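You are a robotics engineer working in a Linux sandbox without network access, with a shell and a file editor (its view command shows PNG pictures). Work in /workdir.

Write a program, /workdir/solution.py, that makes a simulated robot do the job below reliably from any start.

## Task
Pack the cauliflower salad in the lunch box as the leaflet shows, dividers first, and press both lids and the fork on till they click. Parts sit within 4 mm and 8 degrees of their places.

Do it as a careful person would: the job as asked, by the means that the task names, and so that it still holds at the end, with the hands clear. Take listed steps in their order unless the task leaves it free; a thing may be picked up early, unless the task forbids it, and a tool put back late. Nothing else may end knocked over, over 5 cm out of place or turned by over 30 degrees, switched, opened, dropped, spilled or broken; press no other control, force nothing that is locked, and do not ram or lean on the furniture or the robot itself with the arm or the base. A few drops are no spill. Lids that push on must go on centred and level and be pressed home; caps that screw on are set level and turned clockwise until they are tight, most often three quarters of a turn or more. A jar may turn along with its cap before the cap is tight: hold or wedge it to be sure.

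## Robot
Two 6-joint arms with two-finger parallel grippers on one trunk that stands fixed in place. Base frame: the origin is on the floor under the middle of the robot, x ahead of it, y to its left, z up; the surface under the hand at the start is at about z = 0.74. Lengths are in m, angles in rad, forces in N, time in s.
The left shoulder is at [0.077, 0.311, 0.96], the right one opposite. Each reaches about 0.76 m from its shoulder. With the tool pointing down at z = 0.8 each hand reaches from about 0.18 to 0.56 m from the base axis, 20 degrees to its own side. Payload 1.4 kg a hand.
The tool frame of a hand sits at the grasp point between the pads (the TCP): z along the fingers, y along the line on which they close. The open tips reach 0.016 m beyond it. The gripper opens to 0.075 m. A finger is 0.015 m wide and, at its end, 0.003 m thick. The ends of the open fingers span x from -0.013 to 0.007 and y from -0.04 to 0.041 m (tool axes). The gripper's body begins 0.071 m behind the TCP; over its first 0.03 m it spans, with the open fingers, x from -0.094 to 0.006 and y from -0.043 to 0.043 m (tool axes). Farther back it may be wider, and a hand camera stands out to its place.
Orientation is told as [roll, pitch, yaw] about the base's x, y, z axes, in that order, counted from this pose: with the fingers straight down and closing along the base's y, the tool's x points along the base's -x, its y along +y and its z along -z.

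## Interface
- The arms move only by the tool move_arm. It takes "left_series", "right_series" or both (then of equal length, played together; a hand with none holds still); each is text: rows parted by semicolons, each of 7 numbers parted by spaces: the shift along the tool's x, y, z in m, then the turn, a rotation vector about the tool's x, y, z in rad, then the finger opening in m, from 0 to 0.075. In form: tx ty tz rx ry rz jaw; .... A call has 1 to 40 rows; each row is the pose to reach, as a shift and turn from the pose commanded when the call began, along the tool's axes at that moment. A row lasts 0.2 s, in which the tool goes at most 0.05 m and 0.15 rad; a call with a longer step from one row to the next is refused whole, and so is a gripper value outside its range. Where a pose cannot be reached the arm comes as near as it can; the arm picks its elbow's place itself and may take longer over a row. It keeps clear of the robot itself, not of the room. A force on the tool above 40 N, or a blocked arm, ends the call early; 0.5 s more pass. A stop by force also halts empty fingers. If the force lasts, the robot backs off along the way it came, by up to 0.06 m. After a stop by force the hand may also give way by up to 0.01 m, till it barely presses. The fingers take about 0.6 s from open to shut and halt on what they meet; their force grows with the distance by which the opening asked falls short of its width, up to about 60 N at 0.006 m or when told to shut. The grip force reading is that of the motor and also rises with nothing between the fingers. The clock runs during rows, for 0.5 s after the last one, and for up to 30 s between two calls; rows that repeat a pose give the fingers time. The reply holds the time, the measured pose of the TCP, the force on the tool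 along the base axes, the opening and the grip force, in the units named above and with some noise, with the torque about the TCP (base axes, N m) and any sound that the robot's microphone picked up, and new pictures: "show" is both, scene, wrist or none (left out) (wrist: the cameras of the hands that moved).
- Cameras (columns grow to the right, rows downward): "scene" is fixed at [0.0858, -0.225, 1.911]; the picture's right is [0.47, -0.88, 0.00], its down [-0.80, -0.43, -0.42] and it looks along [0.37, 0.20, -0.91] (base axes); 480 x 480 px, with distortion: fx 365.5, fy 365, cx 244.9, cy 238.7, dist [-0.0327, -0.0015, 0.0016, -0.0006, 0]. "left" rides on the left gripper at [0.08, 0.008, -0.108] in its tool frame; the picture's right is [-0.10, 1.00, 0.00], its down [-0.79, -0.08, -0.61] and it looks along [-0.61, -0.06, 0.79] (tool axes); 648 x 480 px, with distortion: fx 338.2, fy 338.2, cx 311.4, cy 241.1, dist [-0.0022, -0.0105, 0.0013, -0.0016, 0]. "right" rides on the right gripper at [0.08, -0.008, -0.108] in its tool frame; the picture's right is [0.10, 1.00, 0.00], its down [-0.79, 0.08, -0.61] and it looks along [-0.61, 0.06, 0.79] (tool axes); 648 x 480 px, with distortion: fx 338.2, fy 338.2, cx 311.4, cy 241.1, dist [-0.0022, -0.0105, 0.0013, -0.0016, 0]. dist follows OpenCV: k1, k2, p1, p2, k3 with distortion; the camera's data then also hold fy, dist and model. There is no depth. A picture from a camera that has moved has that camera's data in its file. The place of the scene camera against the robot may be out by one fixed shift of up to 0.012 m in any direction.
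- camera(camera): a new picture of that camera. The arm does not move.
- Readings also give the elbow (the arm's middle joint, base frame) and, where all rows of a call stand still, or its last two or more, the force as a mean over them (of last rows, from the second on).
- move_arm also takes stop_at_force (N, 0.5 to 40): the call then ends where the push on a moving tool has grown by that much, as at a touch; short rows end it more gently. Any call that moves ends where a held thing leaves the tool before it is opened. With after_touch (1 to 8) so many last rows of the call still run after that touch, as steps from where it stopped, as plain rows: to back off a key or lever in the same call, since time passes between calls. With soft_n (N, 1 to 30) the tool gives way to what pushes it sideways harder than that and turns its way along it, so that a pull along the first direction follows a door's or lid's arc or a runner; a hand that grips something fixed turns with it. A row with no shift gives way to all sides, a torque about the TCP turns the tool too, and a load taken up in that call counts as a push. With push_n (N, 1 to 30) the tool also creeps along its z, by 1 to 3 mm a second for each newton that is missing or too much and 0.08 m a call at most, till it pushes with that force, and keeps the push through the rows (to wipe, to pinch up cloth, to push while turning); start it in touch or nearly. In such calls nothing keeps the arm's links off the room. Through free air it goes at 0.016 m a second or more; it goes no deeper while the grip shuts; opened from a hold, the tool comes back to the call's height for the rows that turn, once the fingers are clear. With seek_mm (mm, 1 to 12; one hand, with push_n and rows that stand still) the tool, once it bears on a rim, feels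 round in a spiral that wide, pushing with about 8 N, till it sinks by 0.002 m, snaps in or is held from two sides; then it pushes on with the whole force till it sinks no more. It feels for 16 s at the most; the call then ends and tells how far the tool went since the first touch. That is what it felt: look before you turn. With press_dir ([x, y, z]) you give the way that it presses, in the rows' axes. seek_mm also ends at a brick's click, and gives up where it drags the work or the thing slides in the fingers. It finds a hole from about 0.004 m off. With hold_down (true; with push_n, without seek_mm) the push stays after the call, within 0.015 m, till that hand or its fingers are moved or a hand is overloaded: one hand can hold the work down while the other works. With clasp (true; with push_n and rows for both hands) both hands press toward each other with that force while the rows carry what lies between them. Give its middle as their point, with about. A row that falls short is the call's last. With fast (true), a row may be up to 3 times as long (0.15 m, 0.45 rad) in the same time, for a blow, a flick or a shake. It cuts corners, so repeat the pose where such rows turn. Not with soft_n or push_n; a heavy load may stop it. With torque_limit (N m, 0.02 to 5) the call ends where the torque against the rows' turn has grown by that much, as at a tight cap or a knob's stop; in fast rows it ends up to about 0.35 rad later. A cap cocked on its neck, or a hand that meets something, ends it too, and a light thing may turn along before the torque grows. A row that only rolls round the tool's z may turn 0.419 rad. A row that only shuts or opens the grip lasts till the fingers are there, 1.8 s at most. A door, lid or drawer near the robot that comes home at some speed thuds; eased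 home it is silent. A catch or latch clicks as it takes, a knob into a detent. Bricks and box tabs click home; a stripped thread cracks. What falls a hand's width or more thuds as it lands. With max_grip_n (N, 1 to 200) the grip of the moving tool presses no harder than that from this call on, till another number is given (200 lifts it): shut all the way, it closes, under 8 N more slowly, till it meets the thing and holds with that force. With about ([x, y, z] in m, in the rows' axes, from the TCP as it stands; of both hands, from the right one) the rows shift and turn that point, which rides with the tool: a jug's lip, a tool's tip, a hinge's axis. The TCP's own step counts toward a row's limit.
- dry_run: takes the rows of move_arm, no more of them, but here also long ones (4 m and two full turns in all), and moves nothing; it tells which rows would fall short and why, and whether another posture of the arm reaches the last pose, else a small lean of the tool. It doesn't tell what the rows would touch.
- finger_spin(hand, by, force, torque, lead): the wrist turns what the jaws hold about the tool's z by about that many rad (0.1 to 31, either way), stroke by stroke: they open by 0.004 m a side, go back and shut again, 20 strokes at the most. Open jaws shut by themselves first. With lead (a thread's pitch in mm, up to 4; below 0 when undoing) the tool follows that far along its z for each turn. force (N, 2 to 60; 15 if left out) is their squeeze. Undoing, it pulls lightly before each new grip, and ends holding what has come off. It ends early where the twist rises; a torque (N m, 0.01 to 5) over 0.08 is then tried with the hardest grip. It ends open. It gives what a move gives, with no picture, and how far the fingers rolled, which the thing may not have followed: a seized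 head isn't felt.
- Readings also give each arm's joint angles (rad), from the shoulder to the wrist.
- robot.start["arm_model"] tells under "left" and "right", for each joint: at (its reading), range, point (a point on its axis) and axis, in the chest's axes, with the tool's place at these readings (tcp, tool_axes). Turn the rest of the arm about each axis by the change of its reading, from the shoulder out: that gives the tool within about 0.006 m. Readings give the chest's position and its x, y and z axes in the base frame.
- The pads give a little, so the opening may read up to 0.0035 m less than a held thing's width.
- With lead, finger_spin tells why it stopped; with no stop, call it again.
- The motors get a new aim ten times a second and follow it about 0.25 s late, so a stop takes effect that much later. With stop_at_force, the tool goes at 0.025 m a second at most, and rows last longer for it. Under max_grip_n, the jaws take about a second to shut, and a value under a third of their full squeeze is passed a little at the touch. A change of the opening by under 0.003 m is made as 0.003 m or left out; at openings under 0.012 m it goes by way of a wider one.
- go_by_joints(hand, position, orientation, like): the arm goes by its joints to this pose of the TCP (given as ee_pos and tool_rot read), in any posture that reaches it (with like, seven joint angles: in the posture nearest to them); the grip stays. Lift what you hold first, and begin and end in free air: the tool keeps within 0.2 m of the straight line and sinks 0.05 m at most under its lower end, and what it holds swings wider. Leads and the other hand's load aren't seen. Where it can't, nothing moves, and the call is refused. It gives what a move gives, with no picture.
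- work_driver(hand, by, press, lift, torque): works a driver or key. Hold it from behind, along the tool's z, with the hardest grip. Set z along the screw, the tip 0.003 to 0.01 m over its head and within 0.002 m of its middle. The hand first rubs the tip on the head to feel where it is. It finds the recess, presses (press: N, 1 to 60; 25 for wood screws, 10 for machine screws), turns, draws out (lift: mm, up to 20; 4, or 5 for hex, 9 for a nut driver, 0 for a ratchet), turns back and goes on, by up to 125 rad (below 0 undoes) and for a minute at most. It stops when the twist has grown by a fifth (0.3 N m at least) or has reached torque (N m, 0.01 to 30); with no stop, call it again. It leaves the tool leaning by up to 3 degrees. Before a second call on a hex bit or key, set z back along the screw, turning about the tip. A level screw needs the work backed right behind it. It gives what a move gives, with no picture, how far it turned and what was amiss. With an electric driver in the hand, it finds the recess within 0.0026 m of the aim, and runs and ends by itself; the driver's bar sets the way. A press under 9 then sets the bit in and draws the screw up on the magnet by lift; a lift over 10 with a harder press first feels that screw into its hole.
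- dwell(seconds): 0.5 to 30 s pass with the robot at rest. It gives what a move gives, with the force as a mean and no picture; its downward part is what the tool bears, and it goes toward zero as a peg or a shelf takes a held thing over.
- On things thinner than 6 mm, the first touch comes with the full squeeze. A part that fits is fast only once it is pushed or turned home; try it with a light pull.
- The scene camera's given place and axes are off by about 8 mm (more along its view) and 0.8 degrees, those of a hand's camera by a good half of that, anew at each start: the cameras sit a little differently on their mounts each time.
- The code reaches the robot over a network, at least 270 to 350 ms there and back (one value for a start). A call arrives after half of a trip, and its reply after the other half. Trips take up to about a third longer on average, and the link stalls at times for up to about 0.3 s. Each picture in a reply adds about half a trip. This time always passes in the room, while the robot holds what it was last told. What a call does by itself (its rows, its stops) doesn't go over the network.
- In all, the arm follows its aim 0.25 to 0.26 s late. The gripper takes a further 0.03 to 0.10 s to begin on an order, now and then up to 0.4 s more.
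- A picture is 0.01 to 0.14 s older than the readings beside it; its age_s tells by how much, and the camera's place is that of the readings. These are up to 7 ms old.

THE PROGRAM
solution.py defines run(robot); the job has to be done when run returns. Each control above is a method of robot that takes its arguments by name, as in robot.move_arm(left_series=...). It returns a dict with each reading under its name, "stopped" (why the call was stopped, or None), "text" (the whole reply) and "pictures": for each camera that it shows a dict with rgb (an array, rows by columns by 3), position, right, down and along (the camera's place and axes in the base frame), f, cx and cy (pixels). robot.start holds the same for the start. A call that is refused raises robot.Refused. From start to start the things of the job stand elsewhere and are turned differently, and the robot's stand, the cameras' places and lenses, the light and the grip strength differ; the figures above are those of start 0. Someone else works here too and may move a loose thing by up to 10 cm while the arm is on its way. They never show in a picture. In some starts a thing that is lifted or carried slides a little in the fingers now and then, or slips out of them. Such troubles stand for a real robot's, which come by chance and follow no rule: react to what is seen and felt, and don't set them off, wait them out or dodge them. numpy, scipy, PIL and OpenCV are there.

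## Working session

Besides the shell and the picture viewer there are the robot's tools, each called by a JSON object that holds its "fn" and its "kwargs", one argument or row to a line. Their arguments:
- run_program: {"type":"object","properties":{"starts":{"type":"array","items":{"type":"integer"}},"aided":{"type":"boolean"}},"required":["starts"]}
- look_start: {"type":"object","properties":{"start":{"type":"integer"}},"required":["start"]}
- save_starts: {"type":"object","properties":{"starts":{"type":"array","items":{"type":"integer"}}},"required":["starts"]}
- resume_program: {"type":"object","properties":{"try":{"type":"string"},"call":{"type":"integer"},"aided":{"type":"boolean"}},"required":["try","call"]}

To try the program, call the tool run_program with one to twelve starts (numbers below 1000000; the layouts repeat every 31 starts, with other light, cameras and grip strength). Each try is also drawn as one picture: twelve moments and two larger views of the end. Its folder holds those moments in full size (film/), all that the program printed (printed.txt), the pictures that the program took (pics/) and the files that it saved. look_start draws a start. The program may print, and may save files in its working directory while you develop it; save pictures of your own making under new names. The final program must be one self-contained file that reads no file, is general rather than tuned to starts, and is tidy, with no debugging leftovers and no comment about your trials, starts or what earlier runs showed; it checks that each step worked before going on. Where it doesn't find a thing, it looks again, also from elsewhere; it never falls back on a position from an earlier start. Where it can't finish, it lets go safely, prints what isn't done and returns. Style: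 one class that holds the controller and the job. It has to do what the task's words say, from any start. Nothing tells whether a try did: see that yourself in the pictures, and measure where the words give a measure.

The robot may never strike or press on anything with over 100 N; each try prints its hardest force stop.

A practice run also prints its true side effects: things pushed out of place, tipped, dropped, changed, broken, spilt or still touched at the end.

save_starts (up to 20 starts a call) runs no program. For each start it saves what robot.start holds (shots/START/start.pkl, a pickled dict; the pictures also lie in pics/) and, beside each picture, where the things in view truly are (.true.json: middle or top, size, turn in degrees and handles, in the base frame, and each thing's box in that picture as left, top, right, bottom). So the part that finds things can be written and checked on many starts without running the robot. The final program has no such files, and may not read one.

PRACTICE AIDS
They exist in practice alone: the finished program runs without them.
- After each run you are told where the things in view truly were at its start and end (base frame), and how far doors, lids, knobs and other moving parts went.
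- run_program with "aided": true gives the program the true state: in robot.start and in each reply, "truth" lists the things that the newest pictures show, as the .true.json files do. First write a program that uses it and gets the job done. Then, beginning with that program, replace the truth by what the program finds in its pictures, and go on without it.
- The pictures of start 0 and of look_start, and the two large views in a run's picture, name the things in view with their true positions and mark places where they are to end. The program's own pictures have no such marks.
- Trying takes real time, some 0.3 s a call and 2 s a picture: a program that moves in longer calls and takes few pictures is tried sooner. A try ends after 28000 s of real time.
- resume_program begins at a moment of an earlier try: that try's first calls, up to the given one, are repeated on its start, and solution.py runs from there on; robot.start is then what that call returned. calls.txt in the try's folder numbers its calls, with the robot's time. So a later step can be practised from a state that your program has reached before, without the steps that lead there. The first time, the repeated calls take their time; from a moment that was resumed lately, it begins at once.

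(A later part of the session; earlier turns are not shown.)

```bash
cd /workdir/dev; cat src/f_plan.py
```

```text
    # ------------------------------------------------------------------------------ planning

    def seat(self, kind, index):
        """The pose that a thing is to have in the end. The pot's lid goes where the pot stands."""
        pose = self.box @ kind.places[index]
        if kind is POT_LID:
            pose[:2, 3] = apply(self.of_kind(POT)[0].pose, POT.height * UP[None])[0, :2]
        return pose

    def appraise(self, arm, tools, jaw, blocks):
        """What it costs to work at each tool pose with this opening; infinite where it cannot be done,
        and more where the work has failed before."""
        room = np.minimum(self.reach(arm, tools), self.reach(arm, raised(tools, HOVER)))
        cost, ok = np.full(room.shape, np.inf), (room > 0) & (np.abs(tools[..., 2, 1]) < 0.9)
        free = np.concatenate([self.clearance(arm, batch, hand_points(jaw), blocks, 0.007)
                               for batch in np.array_split(tools[ok], 1 + ok.sum() // 1000)])
        slant = np.arccos(np.clip(-tools[ok][:, 2, 2], -1, 1))
        cost[ok] = (np.where(free > -0.001, ((0.007 - free) / 0.004) ** 2, np.inf) + ramp(room[ok], 0.2, 0)
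                    + 1.5 * np.maximum(slant - 0.35, 0)
                    + 4 * ramp(slant, 0.55, 0.95) * self.in_box(tools[ok][:, :3, 3]))
        for tool in self.shunned:
            alike = ramp((tools[..., :3, :3] * tool[:3, :3]).sum((-1, -2)), 2.4, 2.9)
            cost += alike * (length(tools[..., :3, 3] - tool[:3, 3]) < 0.015)
        return cost

    def cheapest(self, arm, thing, pose, grips, give=NO_SLACK, shove=NO_SLACK):
        """For each grip the least cost of having a thing at a pose, and the shove, turn and slack that
        give it. A steep slack is only for a thing that was taken lying at least as steep."""
        turns = frame(about(2, np.array(thing.kind.turns)))
        variants = (shove.poses[:, None, None] @ turns[:, None] @ give.poses).reshape(-1, 4, 4)
        extra = (shove.cost[:, None] + np.tile(give.cost, len(turns))).reshape(-1, 1)
        extra = np.where(variants[:, 2, 2:3] < np.minimum(0.6, -grips[:, 2, 2] - 0.05), np.inf, extra)
        blocks = thickened(self.obstacles(thing), apply(pose, UP[None] * thing.kind.height / 2)[0])
        cost = self.appraise(arm, (pose @ variants)[:, None] @ grips, thing.kind.width + 0.004, blocks) + extra
        return cost.min(0), variants[cost.argmin(0)]

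    def leeway(self, thing, index):
        """How the fingers may move a thing that is hard to get at as they take it: in the box they
        shove it toward its place, and on the lid they roll the fork."""
        if index is None or not self.in_box(middle_of(thing)):
            return NO_SLACK
        if thing.kind is FORK:
            return FORK.slacks[0]
        way = unit((self.seat(thing.kind, index)[:3, 3] - middle_of(thing)) * (1, 1, 0)) @ thing.pose[:3, :3]
        return Record(poses=frame(pos=np.outer(thing.kind.shoves, way)), cost=500 * np.array(thing.kind.shoves))

    def spots(self, thing, count=8):
        """Free and level places on the table for a thing: first those that both arms reach best, and
        last those where the work has failed before."""
        low, high = self.board[:2, 3] + TABLE_LOW + 0.015, self.board[:2, 3] + TABLE_HIGH - 0.015
        yaws = np.arange(4) * np.pi / 2 if len(thing.kind.turns) <= 2 else [0]
        x, y, yaw = grid(np.arange(low[0], high[0], 0.02), np.arange(-0.4, 0.4, 0.02), yaws).T
        poses = frame(about(2, yaw), np.c_[x, y, 0 * x + TABLE + 0.01])
        points = apply(poses, thing.kind.edges * (1, 1, 0))
        height, step = self.ground(points)
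        blocks = [block for block in self.obstacles(thing) if block.half[2] > BOARD.half[2] or block.half[0] < 0.1]
        room = nearest(points, blocks + [solid(self.box, BOX_SIZE)], 0.05).min(1)
        usable = ((points[..., :2] > low) & (points[..., :2] < high)).all((1, 2)) & (room > 0.012)
        usable &= (np.ptp(height, axis=1) == 0) & (step.min(1) > 0.006)
        poses[:, 2, 3] = height[:, 0]
        rank = np.max([length(poses[:, :3, 3] - shoulder) for shoulder in SHOULDER.values()], 0) - 2 * room
        for tool in self.shunned:
            rank += 0.1 * (length(poses[:, :2, 3] - tool[:2, 3]) < 0.045)
        chosen = []
        for i in np.nonzero(usable)[0][np.argsort(rank[usable])]:
            if all(np.hypot(x[i] - x[j], y[i] - y[j]) > 0.05 or yaw[i] != yaw[j] for j in chosen):
                chosen.append(i)
            if len(chosen) == count * len(yaws):
                break
        return poses[chosen]

    def plan(self, thing, index):
        """The cheapest first leg toward a place in the box: straight there, or to a spot on the table
        from which either hand takes the thing anew. With no place given, a leg to such a spot.
        None if there is no way."""
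        kind = thing.kind
        ways = kind.fallen_holds if kind.fallen_holds and has_fallen(thing) else kind.holds
        grips, own = ways.poses, ways.cost
        takes = [self.cheapest(arm, thing, thing.pose, grips, shove=self.leeway(thing, index)) for arm in self.arms]
        leaves = [0 * own if index is None else
                  self.cheapest(arm, thing, self.seat(kind, index), grips, kind.slacks[index])[0] for arm in self.arms]

        def legs(spot, ends, rest):
            for arm, (take, turns), end in zip(self.arms, takes, ends):
                i = np.argmin(own + take + end)
                yield Record(arm=arm, hold=grips[i], turn=turns[i], spot=spot, cost=own[i] + take[i] + end[i] + rest)

        best = min(legs(None, leaves, np.inf if index is None else 0), key=lambda leg: leg.cost)
        least = RELAY + min((own + take).min() for take, _ in takes) + min((own + leave).min() for leave in leaves)
        for spot in self.spots(thing) if kind is not DIVIDER else ():
            if best.cost > least + 0.1:
                there = [self.cheapest(arm, thing, spot, grips, kind.table_slack)[0] for arm in self.arms]
                rest = RELAY + min((own + self.cheapest(arm, thing, spot, grips)[0] + leave).min()
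                                   for arm, leave in zip(self.arms, leaves))
                best = min(best, *legs(spot, there, rest), key=lambda leg: leg.cost)
        return best if np.isfinite(best.cost) else None

    def opening(self, thing, tool, width):
        """The opening that leaves the fingers as clear of the thing as of all that they open toward."""
        jaws = np.minimum(width + np.arange(0.004, 0.025, 0.001), OPEN)
        blocks = thickened(self.obstacles(thing), tool[:3, 3])
        points = apply(tool, np.array([hand_points(jaw) for jaw in jaws]))
        gaps = np.minimum(points[..., 2] - TABLE, nearest(points, blocks, 0.05))
        nearing = gaps < gaps[0] - 0.04 * (jaws - jaws[0])[:, None]
        return jaws[np.argmax(np.minimum((jaws - width) / 2, np.where(nearing, gaps, np.inf).min(1)))]

    # ------------------------------------------------------------------------------ taking and leaving

    def line_up(self, arm, goal, entry, lever):
        """Sinks to the entry height over a pose of the tool, a little aside if that is clearer of the
        rims on the way. Tells whether it got there."""
        asides = frame(pos=grid(*[np.linspace(-0.004, 0.004, 5)] * 2, [0]))
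        ways = asides[:, None] @ self.above(arm, goal, np.linspace(entry, max(entry, 0.04), 5))
        room = self.clearance(arm, ways, self.bulk(arm), thickened(self.obstacles(arm.held), goal[:3, 3]), 0.008)
        aside = asides[np.argmin(((0.008 - room) ** 2).sum(1) + 0.5 * length(asides[:, :3, 3]) ** 2)]
        for height in [height for height in (0.058, 0.035) if height > entry + 0.005] + [entry]:
            stage = aside @ self.above(arm, goal, height)
            self.creep(arm, stage, lever)
        if self.held_up(arm, stage) and self.creep(arm, stage, lever) and self.held_up(arm, stage):
            return False
        self.settle(arm, self.above(arm, goal, entry), lever)
        return True

    def lower(self, arm, goal, heights, lever):
        """Sinks through these heights over a pose unless it is held up. Tells how far above the pose the tool ends."""
        for stage in self.above(arm, goal, heights):
            self.creep(arm, stage, lever, free=False)
            if length(offset(self.tool(arm), stage)[:3]) > 0.0025:
                self.creep(arm, stage, lever, free=False)
            if self.tool(arm)[2, 3] > stage[2, 3] + 0.006:
                break
        return self.tool(arm)[2, 3] - goal[2, 3]

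    def pick(self, thing, leg):
        """Takes a thing up as planned. Tells whether it is in the hand."""
        arm, kind = leg.arm, thing.kind
        planned = thing.pose @ leg.turn @ leg.hold
        if not self.travel(arm, self.above(arm, planned, HOVER)):
            return False
        view = self.look(arm)
        if self.in_box(middle_of(thing)):
            self.follow_box(view)
        thing.sure = self.confirm(thing, [view])
        goal = thing.pose @ leg.turn @ leg.hold
        if not thing.sure or length(offset(goal, planned)[:3]) > 0.012 or self.reach(arm, goal) < -0.015:
            return False
        jaw = self.opening(thing, goal, kind.width)
        self.set_jaw(arm, jaw)
        down = self.line_up(arm, goal, 0.02, 0.04) and self.lower(arm, goal, (0.01, 0), 0.04) < 0.005
        if down:
            self.set_jaw(arm, 0, max_grip_n=kind.squeeze)
        if not down or abs(arm.width - kind.width) > 0.006:
            self.set_jaw(arm, jaw)
            self.rise(arm)
            thing.sure = False
            return False
        # The fingers centre the thing between them and turn it square to them.
        meant, thing.pose = inverse(leg.hold), thing.pose @ leg.turn
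        miss = offset(inverse(self.tool(arm)) @ thing.pose, meant) * (1, 0, 1, 0, 1, 0)
        arm.held, arm.grip = thing, inverse(moved(meant, miss))
        if kind is DIVIDER and not self.in_box(middle_of(thing)):
            self.room = self.room + carried(thing.pose, [RACK])
        self.rise(arm)
        return arm.held is not None

    def check_grip(self, arm, view):
        """Corrects where the held thing sits in the fingers. If it has swung round between them,
        that counts as a slip."""
        thing, tool, best = arm.held, self.tool(arm), None
        for swing in (0, 0.2, -0.2, 0.4, -0.4) if thing.kind is POT_LID else (0,):
            guess = tool @ frame(about(1, swing), PAD) @ frame(pos=-PAD) @ inverse(arm.grip)
            spread = [0.003, 0.0007, 0.003, 0.005, 0.03, 0.005]
            found = fit([view], guess, thing.kind.held_parts, spread, (20, 12, 6, 4), axes=tool[:3, :3])
            found.score = found.share * float(ramp(found.seen, 0.1, 0.3)) - 0.15 * bool(swing)
            best = found if best is None or found.score > best.score else best
        self.last_grip = best
        if best.score > 0.25:
            arm.slipped |= length(offset(best.pose @ arm.grip, tool)[3:]) > 0.15
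            arm.grip = inverse(best.pose) @ tool
        thing.pose = tool @ inverse(arm.grip)

    def put(self, arm, spot, index):
        """Sets the held thing down on a spot, or else at its place. Tells whether it did."""
        thing, kind, doubt = arm.held, arm.held.kind, True
        for _ in range(4):
            target, give = (self.seat(kind, index), kind.slacks[index]) if spot is None else (spot, kind.table_slack)
            cost, (variant,) = self.cheapest(arm, thing, target, arm.grip[None], give)
            planned = target @ variant @ arm.grip
            there = np.isfinite(cost[0]) and self.travel(arm, raised(planned, HOVER))
            if not np.isfinite(cost[0]) or not arm.held:
                return False
            if not there:
                self.shunned.append(planned)
                continue
            view = self.look(arm)
            self.check_grip(arm, view)
            if spot is None:
                if not self.follow_box(view) and doubt:
                    doubt = False
                    self.recover_box(self.other(arm))
                    if not arm.held:
                        return False
                    continue
                target = self.seat(kind, index)
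            if length(offset(target @ variant @ arm.grip, planned) * (1, 1, 1, 0.1, 0.1, 0.1)) < 0.012:
                return self.set_down(arm, target, variant, index if spot is None else None)
        return False

    def aim_over(self, arm, index, variant, lever, recheck):
        """Lines the held thing up over its place by sight."""
        thing, kind = arm.held, arm.held.kind
        for _ in range(3):
            view = self.look(arm)
            if recheck:
                self.check_grip(arm, view)
            seen, wanted = self.follow_box(view), raised(self.seat(kind, index) @ variant, kind.descent[0])
            miss = length((apply(thing.pose, kind.edges) - apply(wanted, kind.edges))[:, :2]).mean()
            if miss < 0.001 or not self.settle(arm, wanted @ arm.grip, lever) or not seen or arm.slipped:
                break

    def set_down(self, arm, target, variant, index):
        """Lowers the held thing and lets it go. If it is held up over its place, it is lifted and offered anew."""
        thing, kind = arm.held, arm.held.kind
        lever = length(apply(inverse(arm.grip), kind.edges)).max()
        nudges = kind.nudges if index is not None else [(0, 0)]
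        for tries, nudge in enumerate(nudges):
            pose = shift(*nudge, 0 if index is None else kind.rest) @ variant
            goal = target @ pose @ arm.grip
            if tries:
                tool = self.tool(arm)
                self.creep(arm, raised(tool, goal[2, 3] + kind.descent[0] + 0.003 - tool[2, 3]), lever, free=False)
            elif not self.line_up(arm, goal, kind.descent[0], lever):
                break
            if not arm.slipped and index is not None:
                self.aim_over(arm, index, pose, lever, tries > 0 or kind is DIVIDER)
                target = self.seat(kind, index)
                goal = target @ pose @ arm.grip
            short = 1 if arm.slipped else self.lower(arm, goal, kind.descent[1:], lever)
            if index is not None and not self.clicked and short < 0.011 and (short > 0.003 or kind.free):
                self.settle(arm, goal, lever, free=False)
                short = self.tool(arm)[2, 3] - goal[2, 3]
            home = short < (0.003 if kind.press and tries < len(nudges) - 1 else 0.005)
            if kind is FORK and index is not None:      # it would roll over on the lip of its clip
                home &= abs((self.tool(arm) - goal)[:3, 3] @ target[:3, 1]) < 0.002
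            if home and kind is POT_LID and index is not None and not arm.slipped and not self.clicked:
                self.check_grip(arm, self.look(arm))
                home = length((self.tool(arm) - goal)[:2, 3]) < 0.005
            if arm.slipped:
                break
            if home or self.clicked:
                self.release(arm)
                thing.pose = target @ level(0, 0, 0, yaw_of(variant))
                return True
        self.shunned.append(goal)
        self.rise(arm, max(target[2, 3] + HOVER - thing.pose[2, 3], 0.03) if arm.held else HOVER)
        return False

    def release(self, arm):
        """Opens the fingers, wider if the thing is tilted and needs room to right itself, and lifts them."""
        thing, tool, arm.held = arm.held, self.tool(arm), None
        width = max(arm.width + 0.001, thing.kind.width - 0.001)
        swing = 1.5 * thing.kind.height * abs(thing.pose[:2, 2] @ tool[:2, 1])
        self.set_jaw(arm, self.opening(thing, tool, width + swing))
        if arm.width < arm.jaw - 0.001:     # the fingers are wedged between walls, and would lift the box
            self.set_jaw(arm, (width + arm.width) / 2)
        self.rise(arm, plumb=abs(tool[2, 1]) < 0.3)

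    def set_aside(self, arm):
        """Leaves the held thing on a free spot of the table."""
        thing = arm.held
        for spot in self.spots(thing, 20):
            if not arm.held or self.put(arm, spot, None):
                break
        thing.sure = False

    def let_go(self, arm):
        """Frees the hand: on a free spot if there is one, else on whatever is below it."""
        self.set_aside(arm)
        if arm.held:
            start = self.tool(arm)
            path = line(start, raised(start, TABLE - arm.held.pose[2, 3]), step=0.005)
            self.drive(arm, path[np.logical_and.accumulate(self.reach(arm, path) > -0.02)], stop_at_force=12)
        if arm.held:
            self.release(arm)

    def side_strokes(self, thing, index):
        """Paths on which the backs of the shut fingers push a thing toward its place, and their cost."""
        way, gap = PUSHES[:, :3, 1], (self.seat(thing.kind, index) - thing.pose)[:3, 3] * (1, 1, 0)
        along = way @ gap
        side, miss = np.sign(along), length(gap - along[:, None] * way)
        stops = np.array([-0.004 * side, 0.4 * along, along, -0.001 * side]) - side * (thing.kind.width / 2 + 0.005)
        return frame(pos=top_of(thing) + stops[..., None] * way) @ PUSHES, np.where(miss < 0.0025, 1000 * miss, np.inf)

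    def top_strokes(self, thing, index):
        """Paths on which a fingertip on top of a thing draws it into the open, or toward its place if it
        could not be taken there either, and their cost. One that may roll is touched behind its top."""
        ways = ring(0.028, 0)[::5] @ self.box[:3, :3].T
        room = nearest(middle_of(thing) + ways, self.obstacles(thing), 0.05)
        way, rolls, pose = ways[room.argmax()], thing.kind is FLORET or has_fallen(thing), thing.pose
        thing.pose = frame(pos=0.7 * way) @ pose
        helps = room.max() > 0.015 and (rolls or self.plan(thing, index))
        thing.pose = pose
        if not helps:
            gap = (self.seat(thing.kind, index) - pose)[:3, 3] * (1, 1, 0)
            way = gap + 0.006 * unit(gap)       # the soft arm loses that much of a stroke
        touches = top_of(thing) + np.outer((-0.007,) if rolls else (0, 0.01, -0.01), unit(way))
        paths = frame(pos=np.array([touches, touches + (1 + 0.25 * rolls) * way]))[:, :, None] @ PUSHES
        cost = 2 * (1 - np.abs(PUSHES[:, :3, 1] @ unit(way))) + 100 * length(touches - touches[0])[:, None]
        return paths.reshape(2, -1, 4, 4), np.inf if rolls and not helps else cost.ravel()

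    def slide(self, thing, index, strokes):
        """Slides a thing over the box's floor on the best of these strokes. Tells whether there was one."""
        paths, extra = strokes(thing, index)
        blocks = thickened(self.obstacles(thing), middle_of(thing))
        costs = [2 * self.appraise(arm, paths, 0, blocks).max(0) + extra for arm in self.arms]
        side, best = np.unravel_index(np.argmin(costs), np.shape(costs))
        arm = self.arms[side]
        if not np.isfinite(costs[side][best]) or not self.travel(arm, raised(paths[0, best], HOVER)):
            return False
        self.set_jaw(arm, 0)
        view = self.look(arm)
        if self.follow_box(view) and self.confirm(thing, [view]):
            start, *stops = strokes(thing, index)[0][:, best]
            if self.line_up(arm, start, 0.02, 0.04) and self.lower(arm, start, (0.01, 0), 0.04) < 0.018:
                for stop in stops:
                    self.creep(arm, stop, 0.04, free=False)
                thing.pose = frame(pos=(self.tool(arm) - start)[:3, 3] * (1, 1, 0)) @ thing.pose
            self.rise(arm)
        thing.sure, thing.tries = False, thing.tries + 1
        return True

    def press(self, thing):
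        """Presses on a thing with the fingertips, harder and harder, till it clicks."""
        jaw, point = thing.kind.press
        heading, lean = grid((0, np.pi) if jaw else ROUND, np.arange(-0.2, 0.92, 0.05)).T
        tips = np.c_[np.where(lean > 0, 0.007, -0.005), 0 * lean, 0.016 + 0 * lean]
        holds = frame(attitude(heading, lean), point) @ frame(pos=-tips)
        costs = []
        for arm in self.arms:
            tools = thing.pose @ holds
            room = np.minimum(self.reach(arm, tools), self.reach(arm, raised(tools, HOVER)))
            free = self.clearance(arm, tools, hand_points(jaw), self.obstacles(thing), 0.01)
            cost = ramp(room, 0.4, 0) + np.abs(lean - 0.1) - 50 * free
            costs.append(np.where((room > 0.05) & (free > 0), cost, np.inf))
        side, best = np.unravel_index(np.argmin(costs), np.shape(costs))
        arm = self.arms[side]
        if not np.isfinite(costs[side][best]) or not self.travel(arm, raised(thing.pose @ holds[best], HOVER)):
            return
        self.set_jaw(arm, jaw)
        view = self.look(arm)
        self.follow_box(view)
        if not self.confirm(thing, [view], 0.03) or self.misplacement(thing, thing.place) > 1.2:
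            return
        goal = raised(level(*thing.pose[:3, 3], yaw_of(thing.pose)) @ holds[best], -0.002)
        self.line_up(arm, goal, 0.012, 0.03)
        self.lower(arm, goal, (0,), 0.03)
        tip = apply(forward(arm.side, arm.q), tips[best][None])[0]
        rest, per_newton = arm.aim, -jacobian(arm.side, arm.q, tip)[2] / JOINT_STIFFNESS
        for force in range(4, 40, 3):
            stopped = self.play(arm, [rest + force * per_newton] * 3, jaw)
            self.last_force = force
            if stopped or self.clicked or arm.force[2] > 33:
                break
        if not stopped:
            self.play(arm, [rest + force * per_newton / 2, rest, rest], jaw)
        self.rise(arm)
```

```bash
cd /workdir/dev; cat src/e_find.py src/g_job.py
```

```text
    # ------------------------------------------------------------------------------ finding the things

    def find_board(self, views):
        """Finds the cutting board, and by it the table's edges, the leaflet and the wall."""
        x, y = self.box[:2, 3]
        for guess in patches(views, BOARD_FACE, (x - 0.02, y + 0.24), (x + 0.15, y + 0.45), 2):
            found = fit(views, guess, [BOARD_TOP], [0.02, 0.02, 0.002, 0.003, 0.003, 0.02], (40, 25, 12, 6, 4))
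            if found.share > 0.5:
                self.board = level(*found.pose[:2, 3], TABLE, yaw_of(found.pose))
                self.room = ROBOT_BODY + carried(self.board, [BOARD, LEAFLET, WALL])
                return True
        return False

    def ground(self, points):
        """The height of what is under points, and their distance from the step at the board's edge."""
        step = distance(points * (1, 1, 0), solid(shift(z=-1 - TABLE) @ self.board, (*2 * BOARD.half[:2], 2)))
        return TABLE + np.where(step < 0, 2 * BOARD.half[2], BOX_FLOOR * self.in_box(points)), np.abs(step)

    def in_box(self, points, margin=0.0):
        return (np.abs((points - self.box[:3, 3]) @ self.box[:3, :2]) < np.array(BOX_SIZE[:2]) / 2 + margin).all(-1)

    def covered(self):
        """Whether the lid lies loose on the box and hides it."""
        return any(not lid.fast and self.in_box(lid.pose[:3, 3], 0.05) and not any(lid is arm.held for arm in self.arms)
                   for lid in self.of_kind(BOX_LID))

    @staticmethod
    def match(kind, guess, views, spread, widths, screens, spots=None):
        """Fits a thing to the views and scores the fit by its outline and by the colours of so many
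        spots, or leniently by the first."""
        found = fit(views[:4], guess, kind.parts, spread, widths, screens)
        if kind is POT_LID:
            sides = sorted(found.pose @ rolled(kind.height, 0, np.pi), key=tilt_of)
            found.pose = sides[1] if hollow(views[:4], sides[0]) else sides[0]
        fills = [filling(views, found.pose, area, screens, not spots) for area in kind.inside[:spots or 1]]
        found.fills = fills
        found.score = found.share * float(ramp(found.seen, 0.1, 0.3)) * np.prod(fills)
        found.sure = found.score > 0.5 and min(fills) > 0.85 and tilt_of(found.pose) < 0.06
        return found

    def examine(self, kind, guess, views, screens, lift=0.0):
        """Fits a thing near a rough pose, in each of the ways in which it may lie there, on the ground or
        on something that lifts it."""
        middle = apply(guess, UP[None] * kind.height / 2)[0]
        views = sorted([view for view in views if in_view(view, middle + UP * kind.height / 2)],
                       key=lambda view: length(view.pose[:3, 3] - middle))
        floor, step = self.ground(middle)
        upright = level(*middle[:2], guess[2, 3] if lift else floor + (0.005 if kind is DIVIDER else 0), yaw_of(guess))
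        firm, loose = (0.002, 0.003, 1.0), (0.005, 0.15, 0.94)      # spread in height and tilt, and credit
        tries = [(upright @ level(0, 0, 0, turn), *(loose if lift else firm))
                 for turn in ((0, np.pi) if kind is FORK else (0,))]
        if tilt_of(guess) > 0.06 or guess[2, 3] > upright[2, 3] + 0.004:
            tries.append((guess, *loose))
        at_edge = len(kind.turns) > 2 and step < 0.03
        if at_edge:
            outward = np.round(np.arctan2(*(middle - self.board[:3, 3])[1::-1]) / (np.pi / 2)) * np.pi / 2
            tries += [(level(*middle[:2], 2 * (TABLE + BOARD.half[2]) - floor), *firm),
                      (level(*middle[:2], TABLE + 0.006, outward) @ frame(about(1, 0.25)), 0.005, 0.2, 0.94)]
        spots = 1 if kind is CUCUMBER and self.in_box(middle) else len(kind.inside)     # its skin is too dark there
        finds = []

        def attempt(pose, rise, tilt, credit):
            spread = [0.01, 0.01, rise, tilt, tilt, max(1e-3 if len(kind.turns) > 2 else 0.1, tilt * (tilt > 0.1))]
            widths = (40, 25, 16, 10, 7, 6) if kind is BOX_LID and credit < 1 else (16, 10, 7, 6)
            found = self.match(kind, pose, views, spread, widths, screens, spots)
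            support = self.ground(apply(found.pose, ring(0.008, 0)))[0].max()
            found.score *= 0.6 if at_edge and credit == 1 and abs(found.pose[2, 3] - support) > 0.005 else credit
            finds.append(found)
            return found.score > 0.88

        if not any(attempt(*each) for each in tries):
            best = max(finds, key=lambda found: found.score).pose @ shift(z=kind.height / 2)
            for fall in kind.falls:
                pose = level(*best[:3, 3], yaw_of(best)) @ shift(z=-kind.height / 2) @ fall
                if attempt(pose, 0.003 + lift / 10, 0.15, 0.9) or max(found.score for found in finds) < 0.1:
                    break
        self.last_finds = finds
        return max(finds, key=lambda found: found.score)

    def detect(self, views, middle, extent, least):
        """Adds the missing things that the views show around a point. By the box they may lie on top of something."""
        low = np.maximum(middle[:2] - extent, self.board[:2, 3] + TABLE_LOW)
        high = np.minimum(middle[:2] + extent, self.board[:2, 3] + TABLE_HIGH)
        self.admit(self.candidates(views, low, high, 0.0), least)
        low, high = np.maximum(low, self.box[:2, 3] - (0.13, 0.17)), np.minimum(high, self.box[:2, 3] + (0.13, 0.17))
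        finds = [found for lift in (0.016, 0.032, 0.048, 0.064) for found in self.candidates(views, low, high, lift)]
        self.admit(finds, max(least, 0.45))

    def candidates(self, views, low, high, lift):
        """Fits of the missing kinds of things within these bounds. Those that have misled before count less."""
        screens, finds = self.screens(), []
        for kind in filter(self.missing, STEPS) if (high - low > 0.01).all() else ():
            for guess in patches(views, kind.face, low, high, len(kind.places) + 5, lift):
                if distance(guess[:3, 3] + 0.02 * UP, carried(self.board, [LEAFLET])[0]) > 0.01:
                    found = self.examine(kind, guess, views, screens, lift)
                    found.kind = kind
                    found.score *= 0.6 ** sum(other is kind and length(place - found.pose[:3, 3]) < 0.03
                                              for other, place in self.refuted)
                    finds.append(found)
        self.all_finds = finds
        return finds

    def admit(self, finds, least):
        """Takes the best of the fits for things, unless they lie within something else."""
        for found in sorted(finds, key=lambda found: (found.kind is not BOX_LID, -found.score)):
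            kind, foot = found.kind, found.pose[:3, 3]
            thing = Record(kind=kind, pose=found.pose, sure=found.sure, place=None, fast=False, doubted=False, tries=0)
            clash = (any(length(middle_of(thing) - middle_of(other)) < 0.025 for other in self.things)
                     or kind is DIVIDER and nearest(foot[None], self.solids(None, "bodies"), 0.01)[0] < 0
                     or kind is BOX_LID and self.in_box(foot, 0.06) and foot[2] < TABLE + 0.015)
            if found.score > least and not clash and self.missing(kind):
                self.things.append(thing)

    def of_kind(self, kind):
        return [thing for thing in self.things if thing.kind is kind]

    def missing(self, kind):
        return len(kind.places) - len(self.of_kind(kind))

    def survey(self):
        """Looks over the whole table, from other sides too as long as something is missing."""
        for turn, lean, ahead in ((0, 0.1, 0), (0.6, 0.25, 0.04), (-0.6, 0.0, -0.03)):
            views = []
            for arm, targets in ((self.left, ((-0.12, 0.1), (0.1, 0.2), (0.1, 0.44), (-0.1, 0.48), (-0.1, 0.27))),
                                 (self.right, ((0.06, -0.35), (-0.11, -0.3), (-0.13, -0.05), (0.02, -0.03)))):
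                for x, y in targets:
                    views.append(self.look_at(arm, self.box[:3, 3] + (x + ahead, y, 0), 0.28, lean, turn))
            views = [view for view in views if view]
            if self.board is not None or self.find_board(views):
                self.things = [thing for thing in self.things if thing.place is not None]
                self.detect(views, self.box[:3, 3], 1.0, 0.3)
                if not any(self.missing(kind) for kind in STEPS):
                    return
        if self.board is None:
            raise RuntimeError("the cutting board was not found")

    def follow_box(self, view):
        """Takes the box to be where this view shows it, with all that is in it. Tells whether it is shown."""
        if self.covered():
            return False
        guess = level(*self.box[:2, 3], TABLE, yaw_of(self.box))
        lid = next((thing for thing in self.of_kind(BOX_LID) if thing.fast), None)
        if view.arm.held and view.arm.held.kind is BOX_LID:
            view = cleared(view)
        slots = [FILLED_SLOTS[thing.place] for thing in self.of_kind(DIVIDER) if thing.fast]
        found = fit([view], guess, SHUT_BOX if lid else [BOX_SHELL] + BOX_RINGS + slots,
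                    [0.002, 0.002, 0.0008, 0.003, 0.003, 0.01], (14, 8, 4, 3), self.solids(lid, "screens"))
        self.last_box = found
        if found.share < 0.4 or found.visible < 24:
            return False
        self.move_box(found.pose)
        return True

    def move_box(self, pose):
        for thing in self.things:
            if self.in_box(middle_of(thing)) and not any(thing is arm.held for arm in self.arms):
                thing.pose = pose @ inverse(self.box) @ thing.pose
        self.box = pose

    def recover_box(self, arm):
        """Finds the box anew from farther off."""
        for turn, lean in ((0, 0.1), (0.5, 0.3), (-0.5, 0.0)):
            view = self.look_at(arm, self.box[:3, 3], 0.3, lean, turn)
            found = view and not self.follow_box(view) and self.find_box(view)
            if found:
                self.move_box(level(*found.pose[:2, 3], TABLE, yaw_of(found.pose)))
            if view and self.follow_box(view):
                return
        raise RuntimeError("the lunch box was lost from sight")

    def confirm(self, thing, views, tilt=0.003):
        """Corrects the pose of a thing by views that should show it. Tells whether they do."""
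        tilt = max(tilt, 0.05 * (tilt_of(thing.pose) > 0.06))
        spread = [0.006, 0.006, 0.0015 + 0.01 * tilt, tilt, tilt, 1e-3 if len(thing.kind.turns) > 2 else 0.05]
        found = self.match(thing.kind, thing.pose, views, spread, (20, 12, 6, 4), self.screens(thing))
        self.last_confirm = found
        if found.score > 0.25:
            thing.pose = found.pose
        return found.score > 0.25

    def look_around(self, point):
        """Close views of a place from three sides. In the box they are steep, and lined up on the box."""
        arm = min(self.arms, key=lambda arm: length(point - SHOULDER[arm.side]))
        boxed, views = self.in_box(point) and not self.covered(), []
        for turn, lean in ((-0.7, 0.1), (0.0, -0.1), (0.7, 0.1)) if boxed else ((-0.9, 0.6), (0.0, 0.1), (0.9, 0.6)):
            view = self.look_at(arm, point, 0.21, lean, turn)
            if view and (not boxed or self.follow_box(view)):
                view.box = self.box
                views.append(view)
        for view in views:
            view.pose = self.box @ inverse(view.box) @ view.pose
        if boxed and not views:
            self.recover_box(arm)
        return views

    def study(self, thing):
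        """Looks closely at a thing that was not seen well. If it is not plainly there, a better fit is
        sought around it, and if it is gone, over the whole table."""
        middle = middle_of(thing)
        views = self.look_around(middle)
        found = self.examine(thing.kind, thing.pose, views, self.screens(thing))
        self.things = [other for other in self.things if other is not thing]
        if found.score < 0.3 and thing.doubted:
            self.refuted.append((thing.kind, thing.pose[:3, 3]))
        if found.score < 0.7:
            self.detect(views, middle, 0.11, max(0.5, found.score + 0.1))
        if self.missing(thing.kind) and found.score > 0.3:
            thing.pose, thing.sure = found.pose, True
            self.things.append(thing)
            return
        if self.missing(thing.kind):
            self.survey()
        for other in self.of_kind(thing.kind):
            away = length(middle_of(other) - middle)
            if away < 0.06 and other.place is None:
                other.tries = max(other.tries, thing.tries)
            if away < 0.01:
                other.sure = other.doubted = True

    # ------------------------------------------------------------------------------ the job

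    def misplacement(self, thing, index):
        """How far a thing is from a place, as a share of the 4 mm and 8 degrees that are allowed.
        A divider is judged by its ends, which have to be between the ribs."""
        kind = thing.kind
        gap = inverse(self.seat(kind, index)) @ thing.pose
        turns = np.abs((yaw_of(gap) - np.array(kind.turns) + np.pi) % (2 * np.pi) - np.pi)
        turn = 0 if len(turns) > 2 else turns.min()
        x, y, z = apply(gap, UP[None] * kind.height / 2)[0]
        away = abs(y) + turn * PLATE_BODY.half[0] if kind is DIVIDER else np.hypot(x, y)
        return max(away / 0.004, (z - kind.height / 2) / 0.005, np.hypot(tilt_of(gap), turn) / np.radians(8))

    def next_move(self, kind):
        """The thing to be packed next and the number of its place. What lies amiss in the box comes
        first, and places at the walls come before those in the middle."""
        own = self.of_kind(kind)
        free = [i for i in range(len(kind.places)) if i not in [thing.place for thing in own]]
        loose = [thing for thing in own if thing.place is None]
        moves = [(thing, i) for thing in loose if self.in_box(middle_of(thing)) for i in free]
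        if moves:
            return min(moves, key=lambda move: (kind.places[move[1]][0, 3] == 0,
                                                length(self.seat(kind, move[1])[:3, 3] - middle_of(move[0]))))
        return min(loose, key=lambda thing: thing.tries + length(middle_of(thing) - self.box[:3, 3])), free[0]

    def advance(self, thing, index):
        """Brings a thing one step nearer to its place: by a push if that is enough, else in the fingers."""
        kind, boxed, self.clicked = thing.kind, self.in_box(middle_of(thing)), False
        amiss = self.misplacement(thing, index)
        if not kind.press and amiss < self.allowance(thing):
            thing.place, thing.fast = index, kind is DIVIDER
            return
        leg = self.plan(thing, index)
        pushable = kind is CUCUMBER and boxed and tilt_of(thing.pose) < 0.06
        if pushable and (not leg or amiss < 4 and thing.tries < 8) and self.slide(thing, index, self.side_strokes):
            return
        if leg:
            self.carry(thing, index, leg)
        elif kind.press and amiss < 1.2:
            self.fasten(thing, index)
        elif kind.free and amiss < 0.9:     # within the tolerance, and there is no sure way to do better
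            thing.place, thing.tries = index, max(thing.tries, 5)
        else:
            if boxed and kind.free:
                self.free_up(thing, index)
            thing.sure, thing.tries = False, thing.tries + 1

    def free_up(self, thing, index):
        """Helps the fingers to get at a thing in the box. A neighbour is taken out again, or the thing
        is drawn into the open, which may tip an upright floret and is a last resort for that."""
        if thing.kind is CUCUMBER and thing.tries % 10 < 8 and self.slide(thing, index, self.top_strokes):
            return
        others = [other for other in self.of_kind(thing.kind) if other is not thing and self.in_box(middle_of(other))]
        for other in sorted(others, key=lambda other: length(middle_of(other) - middle_of(thing))):
            leg = length(middle_of(other) - middle_of(thing)) < 0.08 and self.plan(other, None)
            if leg:
                other.place = None
                self.carry(other, None, leg)
                return
        if has_fallen(thing) or thing.tries > 4:
            self.slide(thing, index, self.top_strokes)

    def carry(self, thing, index, leg):
        """Carries a thing along one leg, and checks how it has come to rest."""
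        kind, boxed, fallen = thing.kind, self.in_box(middle_of(thing)), has_fallen(thing)
        meant = thing.pose @ leg.turn @ leg.hold
        picked = self.pick(thing, leg)
        thing.tries += bool(boxed or not picked)
        if not picked:
            self.shunned.append(meant)
            return
        arm, offers = leg.arm, 1 if leg.spot is not None else 5 if kind is DIVIDER else 2
        if not any(arm.held and self.put(arm, leg.spot, index) for _ in range(offers)):
            thing.tries += 1
            if arm.held:
                self.let_go(arm)
        elif leg.spot is not None:
            thing.sure = not fallen and self.confirm(thing, [self.look(arm)])
        elif kind.press:
            self.fasten(thing, index)
        else:
            view, thing.place = self.look(arm), index
            if not (self.follow_box(view) and self.confirm(thing, [view]) and self.misplacement(thing, index) < 0.6):
                self.inspect([thing])
            if kind is DIVIDER and thing.place is not None:
                thing.fast, thing.pose = True, self.seat(kind, index)

    def fasten(self, thing, index):
        """Presses home a thing that lies on its place, unless it has clicked already."""
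        thing.place = index
        if not self.clicked and (thing.kind is not FORK or self.inspect([thing])):
            self.press(thing)
        if self.clicked:
            thing.fast, thing.sure, thing.pose = True, True, self.seat(thing.kind, index)
        else:
            thing.place, thing.sure = None, False

    @staticmethod
    def allowance(thing):
        """The misplacement that passes. It leaves room for errors of measurement, less after each try."""
        return min(0.72 + 0.04 * thing.tries, 1.0)

    def inspect(self, things):
        """Measures packed things from three sides; those that are amiss count as loose again."""
        views = self.look_around(np.mean([middle_of(thing) for thing in things], 0))
        for thing in things:
            thing.sure = self.confirm(thing, views, 0.03)
            if thing.sure and thing.kind in (FLORET, FORK):     # one that has fallen over looks much the same
                pose = self.examine(thing.kind, thing.pose, views, self.screens(thing)).pose
                if tilt_of(pose) > (0.5 if thing.kind is FLORET else min(0.3 + 0.1 * thing.tries, 0.8)):
                    thing.pose = pose
            if not thing.sure or self.misplacement(thing, thing.place) > self.allowance(thing):
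                thing.place = None
        return all(thing.place is not None for thing in things)

    def pack(self, kind):
        for _ in range(10 * len(kind.places) + 10):
            own = self.of_kind(kind)
            doubtful = [thing for thing in self.things
                        if not thing.sure and (thing.kind is kind or self.in_box(middle_of(thing)))]
            if self.missing(kind):
                self.survey()
                if self.missing(kind):
                    raise RuntimeError(f"a {kind.name} was not found")
            elif doubtful:
                self.study(doubtful[0])
            elif any(thing.place is None for thing in own):
                self.advance(*self.next_move(kind))
            elif not kind.free or self.inspect(own):
                return
        raise RuntimeError(f"a {kind.name} is not in its place")

    def prepare(self):
        self.locate_box()
        for arm in (self.right, self.left):
            self.calibrate(arm)
        self.sightings = []
        self.survey()

    def review(self):
        """Measures the loose food once more before the lid shuts it in, and repacks what has shifted."""
        for kind in (FLORET, CUCUMBER):
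            for thing in self.of_kind(kind):
                thing.tries = max(thing.tries, 2)
            self.pack(kind)

    def work(self):
        try:
            self.prepare()
            for kind in STEPS:
                if kind is BOX_LID:
                    self.review()
                self.pack(kind)
        except (RuntimeError, ValueError, IndexError, cv2.error, self.robot.Refused) as trouble:
            print("Stopped:", trouble)
        for arm in self.arms:
            if arm.held:
                self.let_go(arm)
            self.park(arm)
        undone = [kind.name for kind in STEPS
                  if sum(thing.place is not None for thing in self.of_kind(kind)) < len(kind.places)]
        print("Not done: " + ", ".join(undone) if undone else "The lunch box is packed and shut, with the fork on it.")
```

```bash
cd /workdir/dev; cat s137.py; cat devrun.py; cat sol_job.py; cat brief.sh
```

```text
from s135 import *
import re,json
runs=sorted(os.path.basename(d) for d in glob.glob('/workdir/runs/0[34]*_start*') if os.path.exists(d+'/views.pkl'))
out=[]
for run in runs:
    txt=open('/workdir/runs/%s/printed.txt'%run).read()
    if 'PICK divider' not in txt: continue
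    lines=txt.split('DONE divider')[0].split('\n');L=load('/workdir/runs/'+run)
    if L[0][2]['time']>1: continue
    row=[];g=None
    for l in lines:
        if 'PICK divider' in l: row.append('\n     '+l.split()[-3][0] if False else '\n    |');g=None
        m=re.match(r'(\d+) +grip .* w [12]\.',l)
        if m: g=int(m.group(1))
        m=re.match(r'(\d+) +down \[([^\]]*)\].*att \[([^\]]*)\]',l)
        if m and g:
            n=int(m.group(1));d=eval(m.group(2));att=eval(m.group(3))
            def rel(n):
                T=L[n][2].get('truth') or []
                b=[t for t in T if t['name']=='lunch box'];ds=[t for t in T if t['name']=='divider' and t['centre'][2]>0.775]
                if not b or not ds: return None
                yaw=np.radians(b[0]['turned']+90 if 'turned' in b[0] else b[0]['yaw']+90)
                p=about(2,-yaw)@(np.array(ds[0]['centre'])-b[0]['centre']);y=min((p[1]-s for s in SLOTS),key=abs)
                return p[0]*1e3,y*1e3,ds[0]['tilt']
            r=rel(g)
            if abs(att[0])<30:
                row.append('%s%s'%('(%.1f %.1f t%d)'%r if r else '(?)','OK' if d[2]<5 else '%d'%d[2]));out.append((run,g,n,r,d,att))
    print(run,' '.join(row).replace('\n    |','|'))
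pickle.dump(out,open('offers.pkl','wb'))
"""Development runner: logs against the truth and keeps checkpoints."""
from job import *
from harness import *
import glob
NAMES={'floret':'raw floret','corn cup':'sweet corn cup','fork':'picnic fork'}
def mm(x): return np.round(np.asarray(x,float)*1e3,1).tolist()
def dg(x): return np.round(np.degrees(x),1).tolist()
class Dev(Packer):
    quiet=True
    def say(s,*a): print(s.robot.n,*a,flush=True)
    def look(s,arm):
        v=super().look(arm);v.n=s.robot.n
        for t in s.robot.truth or []:
            if t['name']=='lunch box': s.tbox=t
        pickle.dump((s.robot.n,arm.side,v.pose,s.tool(arm),s.box,[(t.kind.name,t.pose,t.place,t is arm.held) for t in s.things],arm.grip if arm.held else None,arm.greys[:20],arm.width),open('views.pkl','ab'))
        return v
    def true(s,thing):
        T=[t for t in s.robot.truth or [] if t['name']==NAMES.get(thing.kind.name,thing.kind.name)]
        return min(T,key=lambda t:length(t['centre']-middle_of(thing))) if T else None
    def err(s,thing):
        t=s.true(thing)
        return 'e%s t%d/%d'%(mm(middle_of(thing)-t['centre']),np.degrees(tilt_of(thing.pose)),t['tilt']) if t else ''
    def rel(s,thing):
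        """estimated and true offset from the nearest place, in the box frame"""
        t=s.true(thing);P=min(thing.kind.places,key=lambda P:length((s.box@P)[:3,3]-thing.pose[:3,3]));m=P[:3,3]+UP*thing.kind.height/2
        e=apply(inverse(s.box),middle_of(thing)[None])[0]-m;o='est%s t%d'%(mm(e),np.degrees(tilt_of(thing.pose)))
        if t and hasattr(s,'tbox'): o+=' TRUE%s t%d'%(mm(about(2,-yaw_of(s.box))@(np.array(t['centre'])-s.tbox['centre']+(0,0,.025))-m),t['tilt'])
        return o
    def confirm(s,thing,views,*a):
        before=thing.pose;r=super().confirm(thing,views,*a);f=s.last_confirm
        s.say('  confirm',thing.kind.name[:8],len(views),'sc%.2f seen%.2f'%(f.score,f.seen),'d',mm(f.pose[:3,3]-before[:3,3]),s.rel(thing) if s.in_box(middle_of(thing)) else s.err(thing));return r
    def follow_box(s,view):
        if s.covered(): s.say('  covered');return False
        b=s.box;r=super().follow_box(view);f=s.last_box
        if not s.quiet or not r: s.say('  box sh%.2f seen%.2f'%(f.share,f.seen),'d',mm(f.pose[:3,3]-b[:3,3]),dg(yaw_of(f.pose)-yaw_of(b)),'z',mm(f.pose[2,3]-TABLE),'e',mm(f.pose[:2,3]-s.tbox['centre'][:2]) if hasattr(s,'tbox') else '')
        return r
    def check_grip(s,arm,view):
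        g=inverse(arm.grip);r=super().check_grip(arm,view);f=s.last_grip;d=offset(inverse(s.tool(arm))@f.pose,g)
        s.say('  grip sc%.2f seen%.2f'%(f.score,f.seen),'w',mm(arm.width),'d',mm(d[:3]),dg(d[3:]),s.err(arm.held));return r
    def lower(s,arm,goal,heights,lever):
        r=super().lower(arm,goal,heights,lever);d=offset(s.tool(arm),goal)
        s.say('  down',mm(d[:3]),dg(d[3:]),'att',np.round(np.degrees(angles_of(goal))).tolist(),'F',arm.force.round(0).tolist());return r
    def line_up(s,arm,goal,entry,lever):
        r=super().line_up(arm,goal,entry,lever)
        if not r: s.say('  HELD UP',mm(offset(s.tool(arm),goal)[:3]),'F',arm.force.round(0).tolist())
        return r
    def release(s,arm):
        t=arm.held
        if s.in_box(middle_of(t)): s.say('  let go',s.rel(t).split(' TRUE')[0],'F',arm.force.round(0).tolist())
        super().release(arm)
    def pick(s,thing,leg):
        s.say('PICK',thing.kind.name,thing.pose[:2,3].round(3),leg.arm.side,*(('cost%.1f'%leg.cost,'direct' if leg.spot is None else leg.spot[:2,3].round(2)) if hasattr(leg,'cost') else ('TURN',)))
        r=super().pick(thing,leg)
        if not r: s.say('  PICK FAILED w',mm(leg.arm.width))
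        return r
    def put(s,*a):
        r=super().put(*a)
        if not r: s.say('  PUT FAILED')
        return r
    def press(s,thing):
        s.say('PRESS',thing.kind.name);s.last_force=None;super().press(thing);s.say('  pressed',s.last_force,s.clicked)
    def slide(s,thing,index,strokes):
        s.say('SLIDE',strokes.__name__,s.rel(thing));r=super().slide(thing,index,strokes)
        s.say('  slid to',s.rel(thing).split(' TRUE')[0]) if r else s.say('  NO SLIDE')
        return r
    def study(s,thing):
        s.say('STUDY',thing.kind.name,thing.pose[:2,3].round(3));super().study(thing);s.say('  studied',[round(float(f.score),2) for f in s.last_finds],s.rel(thing) if s.in_box(middle_of(thing)) else s.err(thing))
    def inspect(s,things):
        s.say('INSPECT',len(things));return super().inspect(things)
    def survey(s):
        s.say('SURVEY');super().survey();s.say('  missing',[(k.name,s.missing(k)) for k in STEPS if s.missing(k)],'unsure',[t.kind.name for t in s.things if not t.sure])
    def admit(s,finds,least):
        n=len(s.things);super().admit(finds,least)
        if n>3 and finds: s.say('  admit',[(f.kind.name[:6],round(float(f.score),2)) for f in finds if f.score>.15],[(t.kind.name,s.err(t)) for t in s.things[n:]])
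    def plan(s,thing,place):
        r=super().plan(thing,place)
        if r is None: s.say('NO PLAN',thing.kind.name,thing.pose[:3,3].round(3),dg(tilt_of(thing.pose)))
        return r
    def prepare(s):
        if s.box is None: super().prepare()
    def next_move(s,kind):
        s.save();return super().next_move(kind)
    def pack(s,kind):
        s.save();super().pack(kind);s.say('DONE',kind.name)
    def save(s):
        pickle.dump({k:v for k,v in s.__dict__.items() if k not in('robot','drops','stage') and not k.startswith(('last_','all_'))},open('ck%d.pkl'%s.robot.n,'wb'))
    @classmethod
    def resume(cls,robot,run,n):
        s=cls.__new__(cls);s.__dict__.update(pickle.load(open('/workdir/runs/%s/ck%d.pkl'%(run,n),'rb')));s.robot=Rec(robot);s.robot.n=n
        for t in s.things: t.kind=[k for k in STEPS if k.name==t.kind.name][0]
        s.shunned=getattr(s,'shunned',[]);s.clicked=False;s.refuted=[([k for k in STEPS if k.name==a.name][0],b) for a,b in getattr(s,'refuted',[])]
        for a in s.arms: a.slipped=False
        for t in s.things: t.doubted=getattr(t,'doubted',False)
        if run.startswith('013'):
            s.room=ROBOT_BODY+carried(s.board,[BOARD,LEAFLET,WALL])+s.room[5:]
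            for t in s.of_kind(DIVIDER): t.pose,t.fast=s.seat(DIVIDER,t.place),True
        return s
class Drop(Dev):
    """Practice only: opens the fingers at chosen moments. drops: {kind name: [stage or None for each carry]}"""
    drops={};stage=None
    def fumble(s,arm):
        s.say('*** DROP',arm.held.kind.name,s.stage,arm.held.pose[:3,3].round(3));s.stage=None
        Packer.play(s,arm,[arm.aim]*3,min(OPEN,arm.width+.012));Packer.play(s,arm,[arm.aim]*6,0.0)
    def pick(s,thing,leg):
        r=super().pick(thing,leg);todo=s.drops.get(thing.kind.name)
        s.stage=todo.pop(0) if r and todo else None
        if s.stage=='rise': s.fumble(leg.arm);return False
        return r
    def drive(s,arm,path,**o):
        if arm.held and isinstance(s.stage,float):
            super().drive(arm,path[:int(len(path)*s.stage)+1]);s.fumble(arm);return 'lost'
        return super().drive(arm,path,**o)
    def line_up(s,arm,goal,entry,lever):
        if arm.held and s.stage=='hover': s.fumble(arm)
        if arm.held and s.stage=='half': s.creep(arm,raised(goal,.035),lever);s.fumble(arm)
        return super().line_up(arm,goal,entry,lever)
def whole(robot,p=None):
    p=p or Dev(Rec(robot));t=time.time();c=time.process_time()
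    p.work();p.say('END',int(time.time()-t),int(time.process_time()-c))
def only(*kinds):
    class Part(Dev):
        def review(s): pass
        def pack(s,kind):
            if any(kind is k for k in kinds): super().pack(kind)
    return Part
class Bias(Dev):
    """Practice only: sets the first cucumbers down off their places."""
    bias=None;active=False
    def seat(s,kind,index):
        p=super().seat(kind,index)
        if kind is CUCUMBER and s.active and s.bias and index in s.bias: p=p@shift(*s.bias[index])
        return p
    def put(s,arm,spot,index):
        k=arm.held.kind;s.active=k is CUCUMBER and spot is None
        r=super().put(arm,spot,index)
        if s.active and r and s.bias and index in s.bias: s.say('*** BIAS',index,s.bias.pop(index))
        s.active=False
        return r
import sys; sys.path.insert(0,'/workdir/dev')
from devrun import *
def run(robot): whole(robot)
#!/bin/bash
# compact view of a dev log
grep -v "grip sc\|confirm floret 3\|confirm cucumber 3" /workdir/runs/$1/printed.txt | grep -v "confirm.* e\[" | grep -v "down \[" | sed 's/cucumber chunk/cuc/; s/seen[0-9.]* d \[[^]]*\] //; s/ F \[.*//; s/ \+/ /g' | cut -c1-110
```

```bash
cd /workdir; ls runs | tail -30; grep -n -i "divider" runs/049_start162/printed.txt | head -80
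```

```text
039_start13
039_start14
039_start15
039_start16
039_start17
040_start15
041_start15
042_start14
043_start14
044_start65
045_start109
045_start95
046_start109
046_start126
046_start129
046_start131
046_start138
046_start140
047_start129
047_start131
048_start129
048_start131
049_start155
049_start158
049_start160
049_start162
049_start165
049_start167
049_start169
049_start171
4:91 PICK divider [ 0.462 -0.223] right cost2.1 direct
5:93   confirm divider 1 sc1.00 seen1.00 d [-4.4, -2.6, -0.1] e[2.2, -1.4, 0.6] t0/0
40:187 STUDY divider [ 0.437 -0.02 ]
42:193 PICK divider [ 0.418 -0.212] right cost3.6 direct
43:195   confirm divider 1 sc0.78 seen0.87 d [-3.0, -0.8, -0.3] e[2.2, 2.5, -0.1] t0/0
75:339   confirm divider 1 sc1.00 seen0.74 d [-0.3, -0.7, -0.1] est[-0.3, -0.7, -0.1] t0 TRUE[0.0, -0.5, 0.0] t0
76:339 PICK divider [ 0.436 -0.021] left cost0.5 direct
77:342   confirm divider 1 sc1.00 seen0.98 d [0.4, -0.6, 0.2] e[0.0, -1.3, 1.6] t0/0
112:484   confirm divider 1 sc0.97 seen0.79 d [-1.1, 0.3, -0.1] est[-1.1, 0.2, -0.1] t0 TRUE[0.0, -0.1, 0.0] t0
113:484 DONE divider
```

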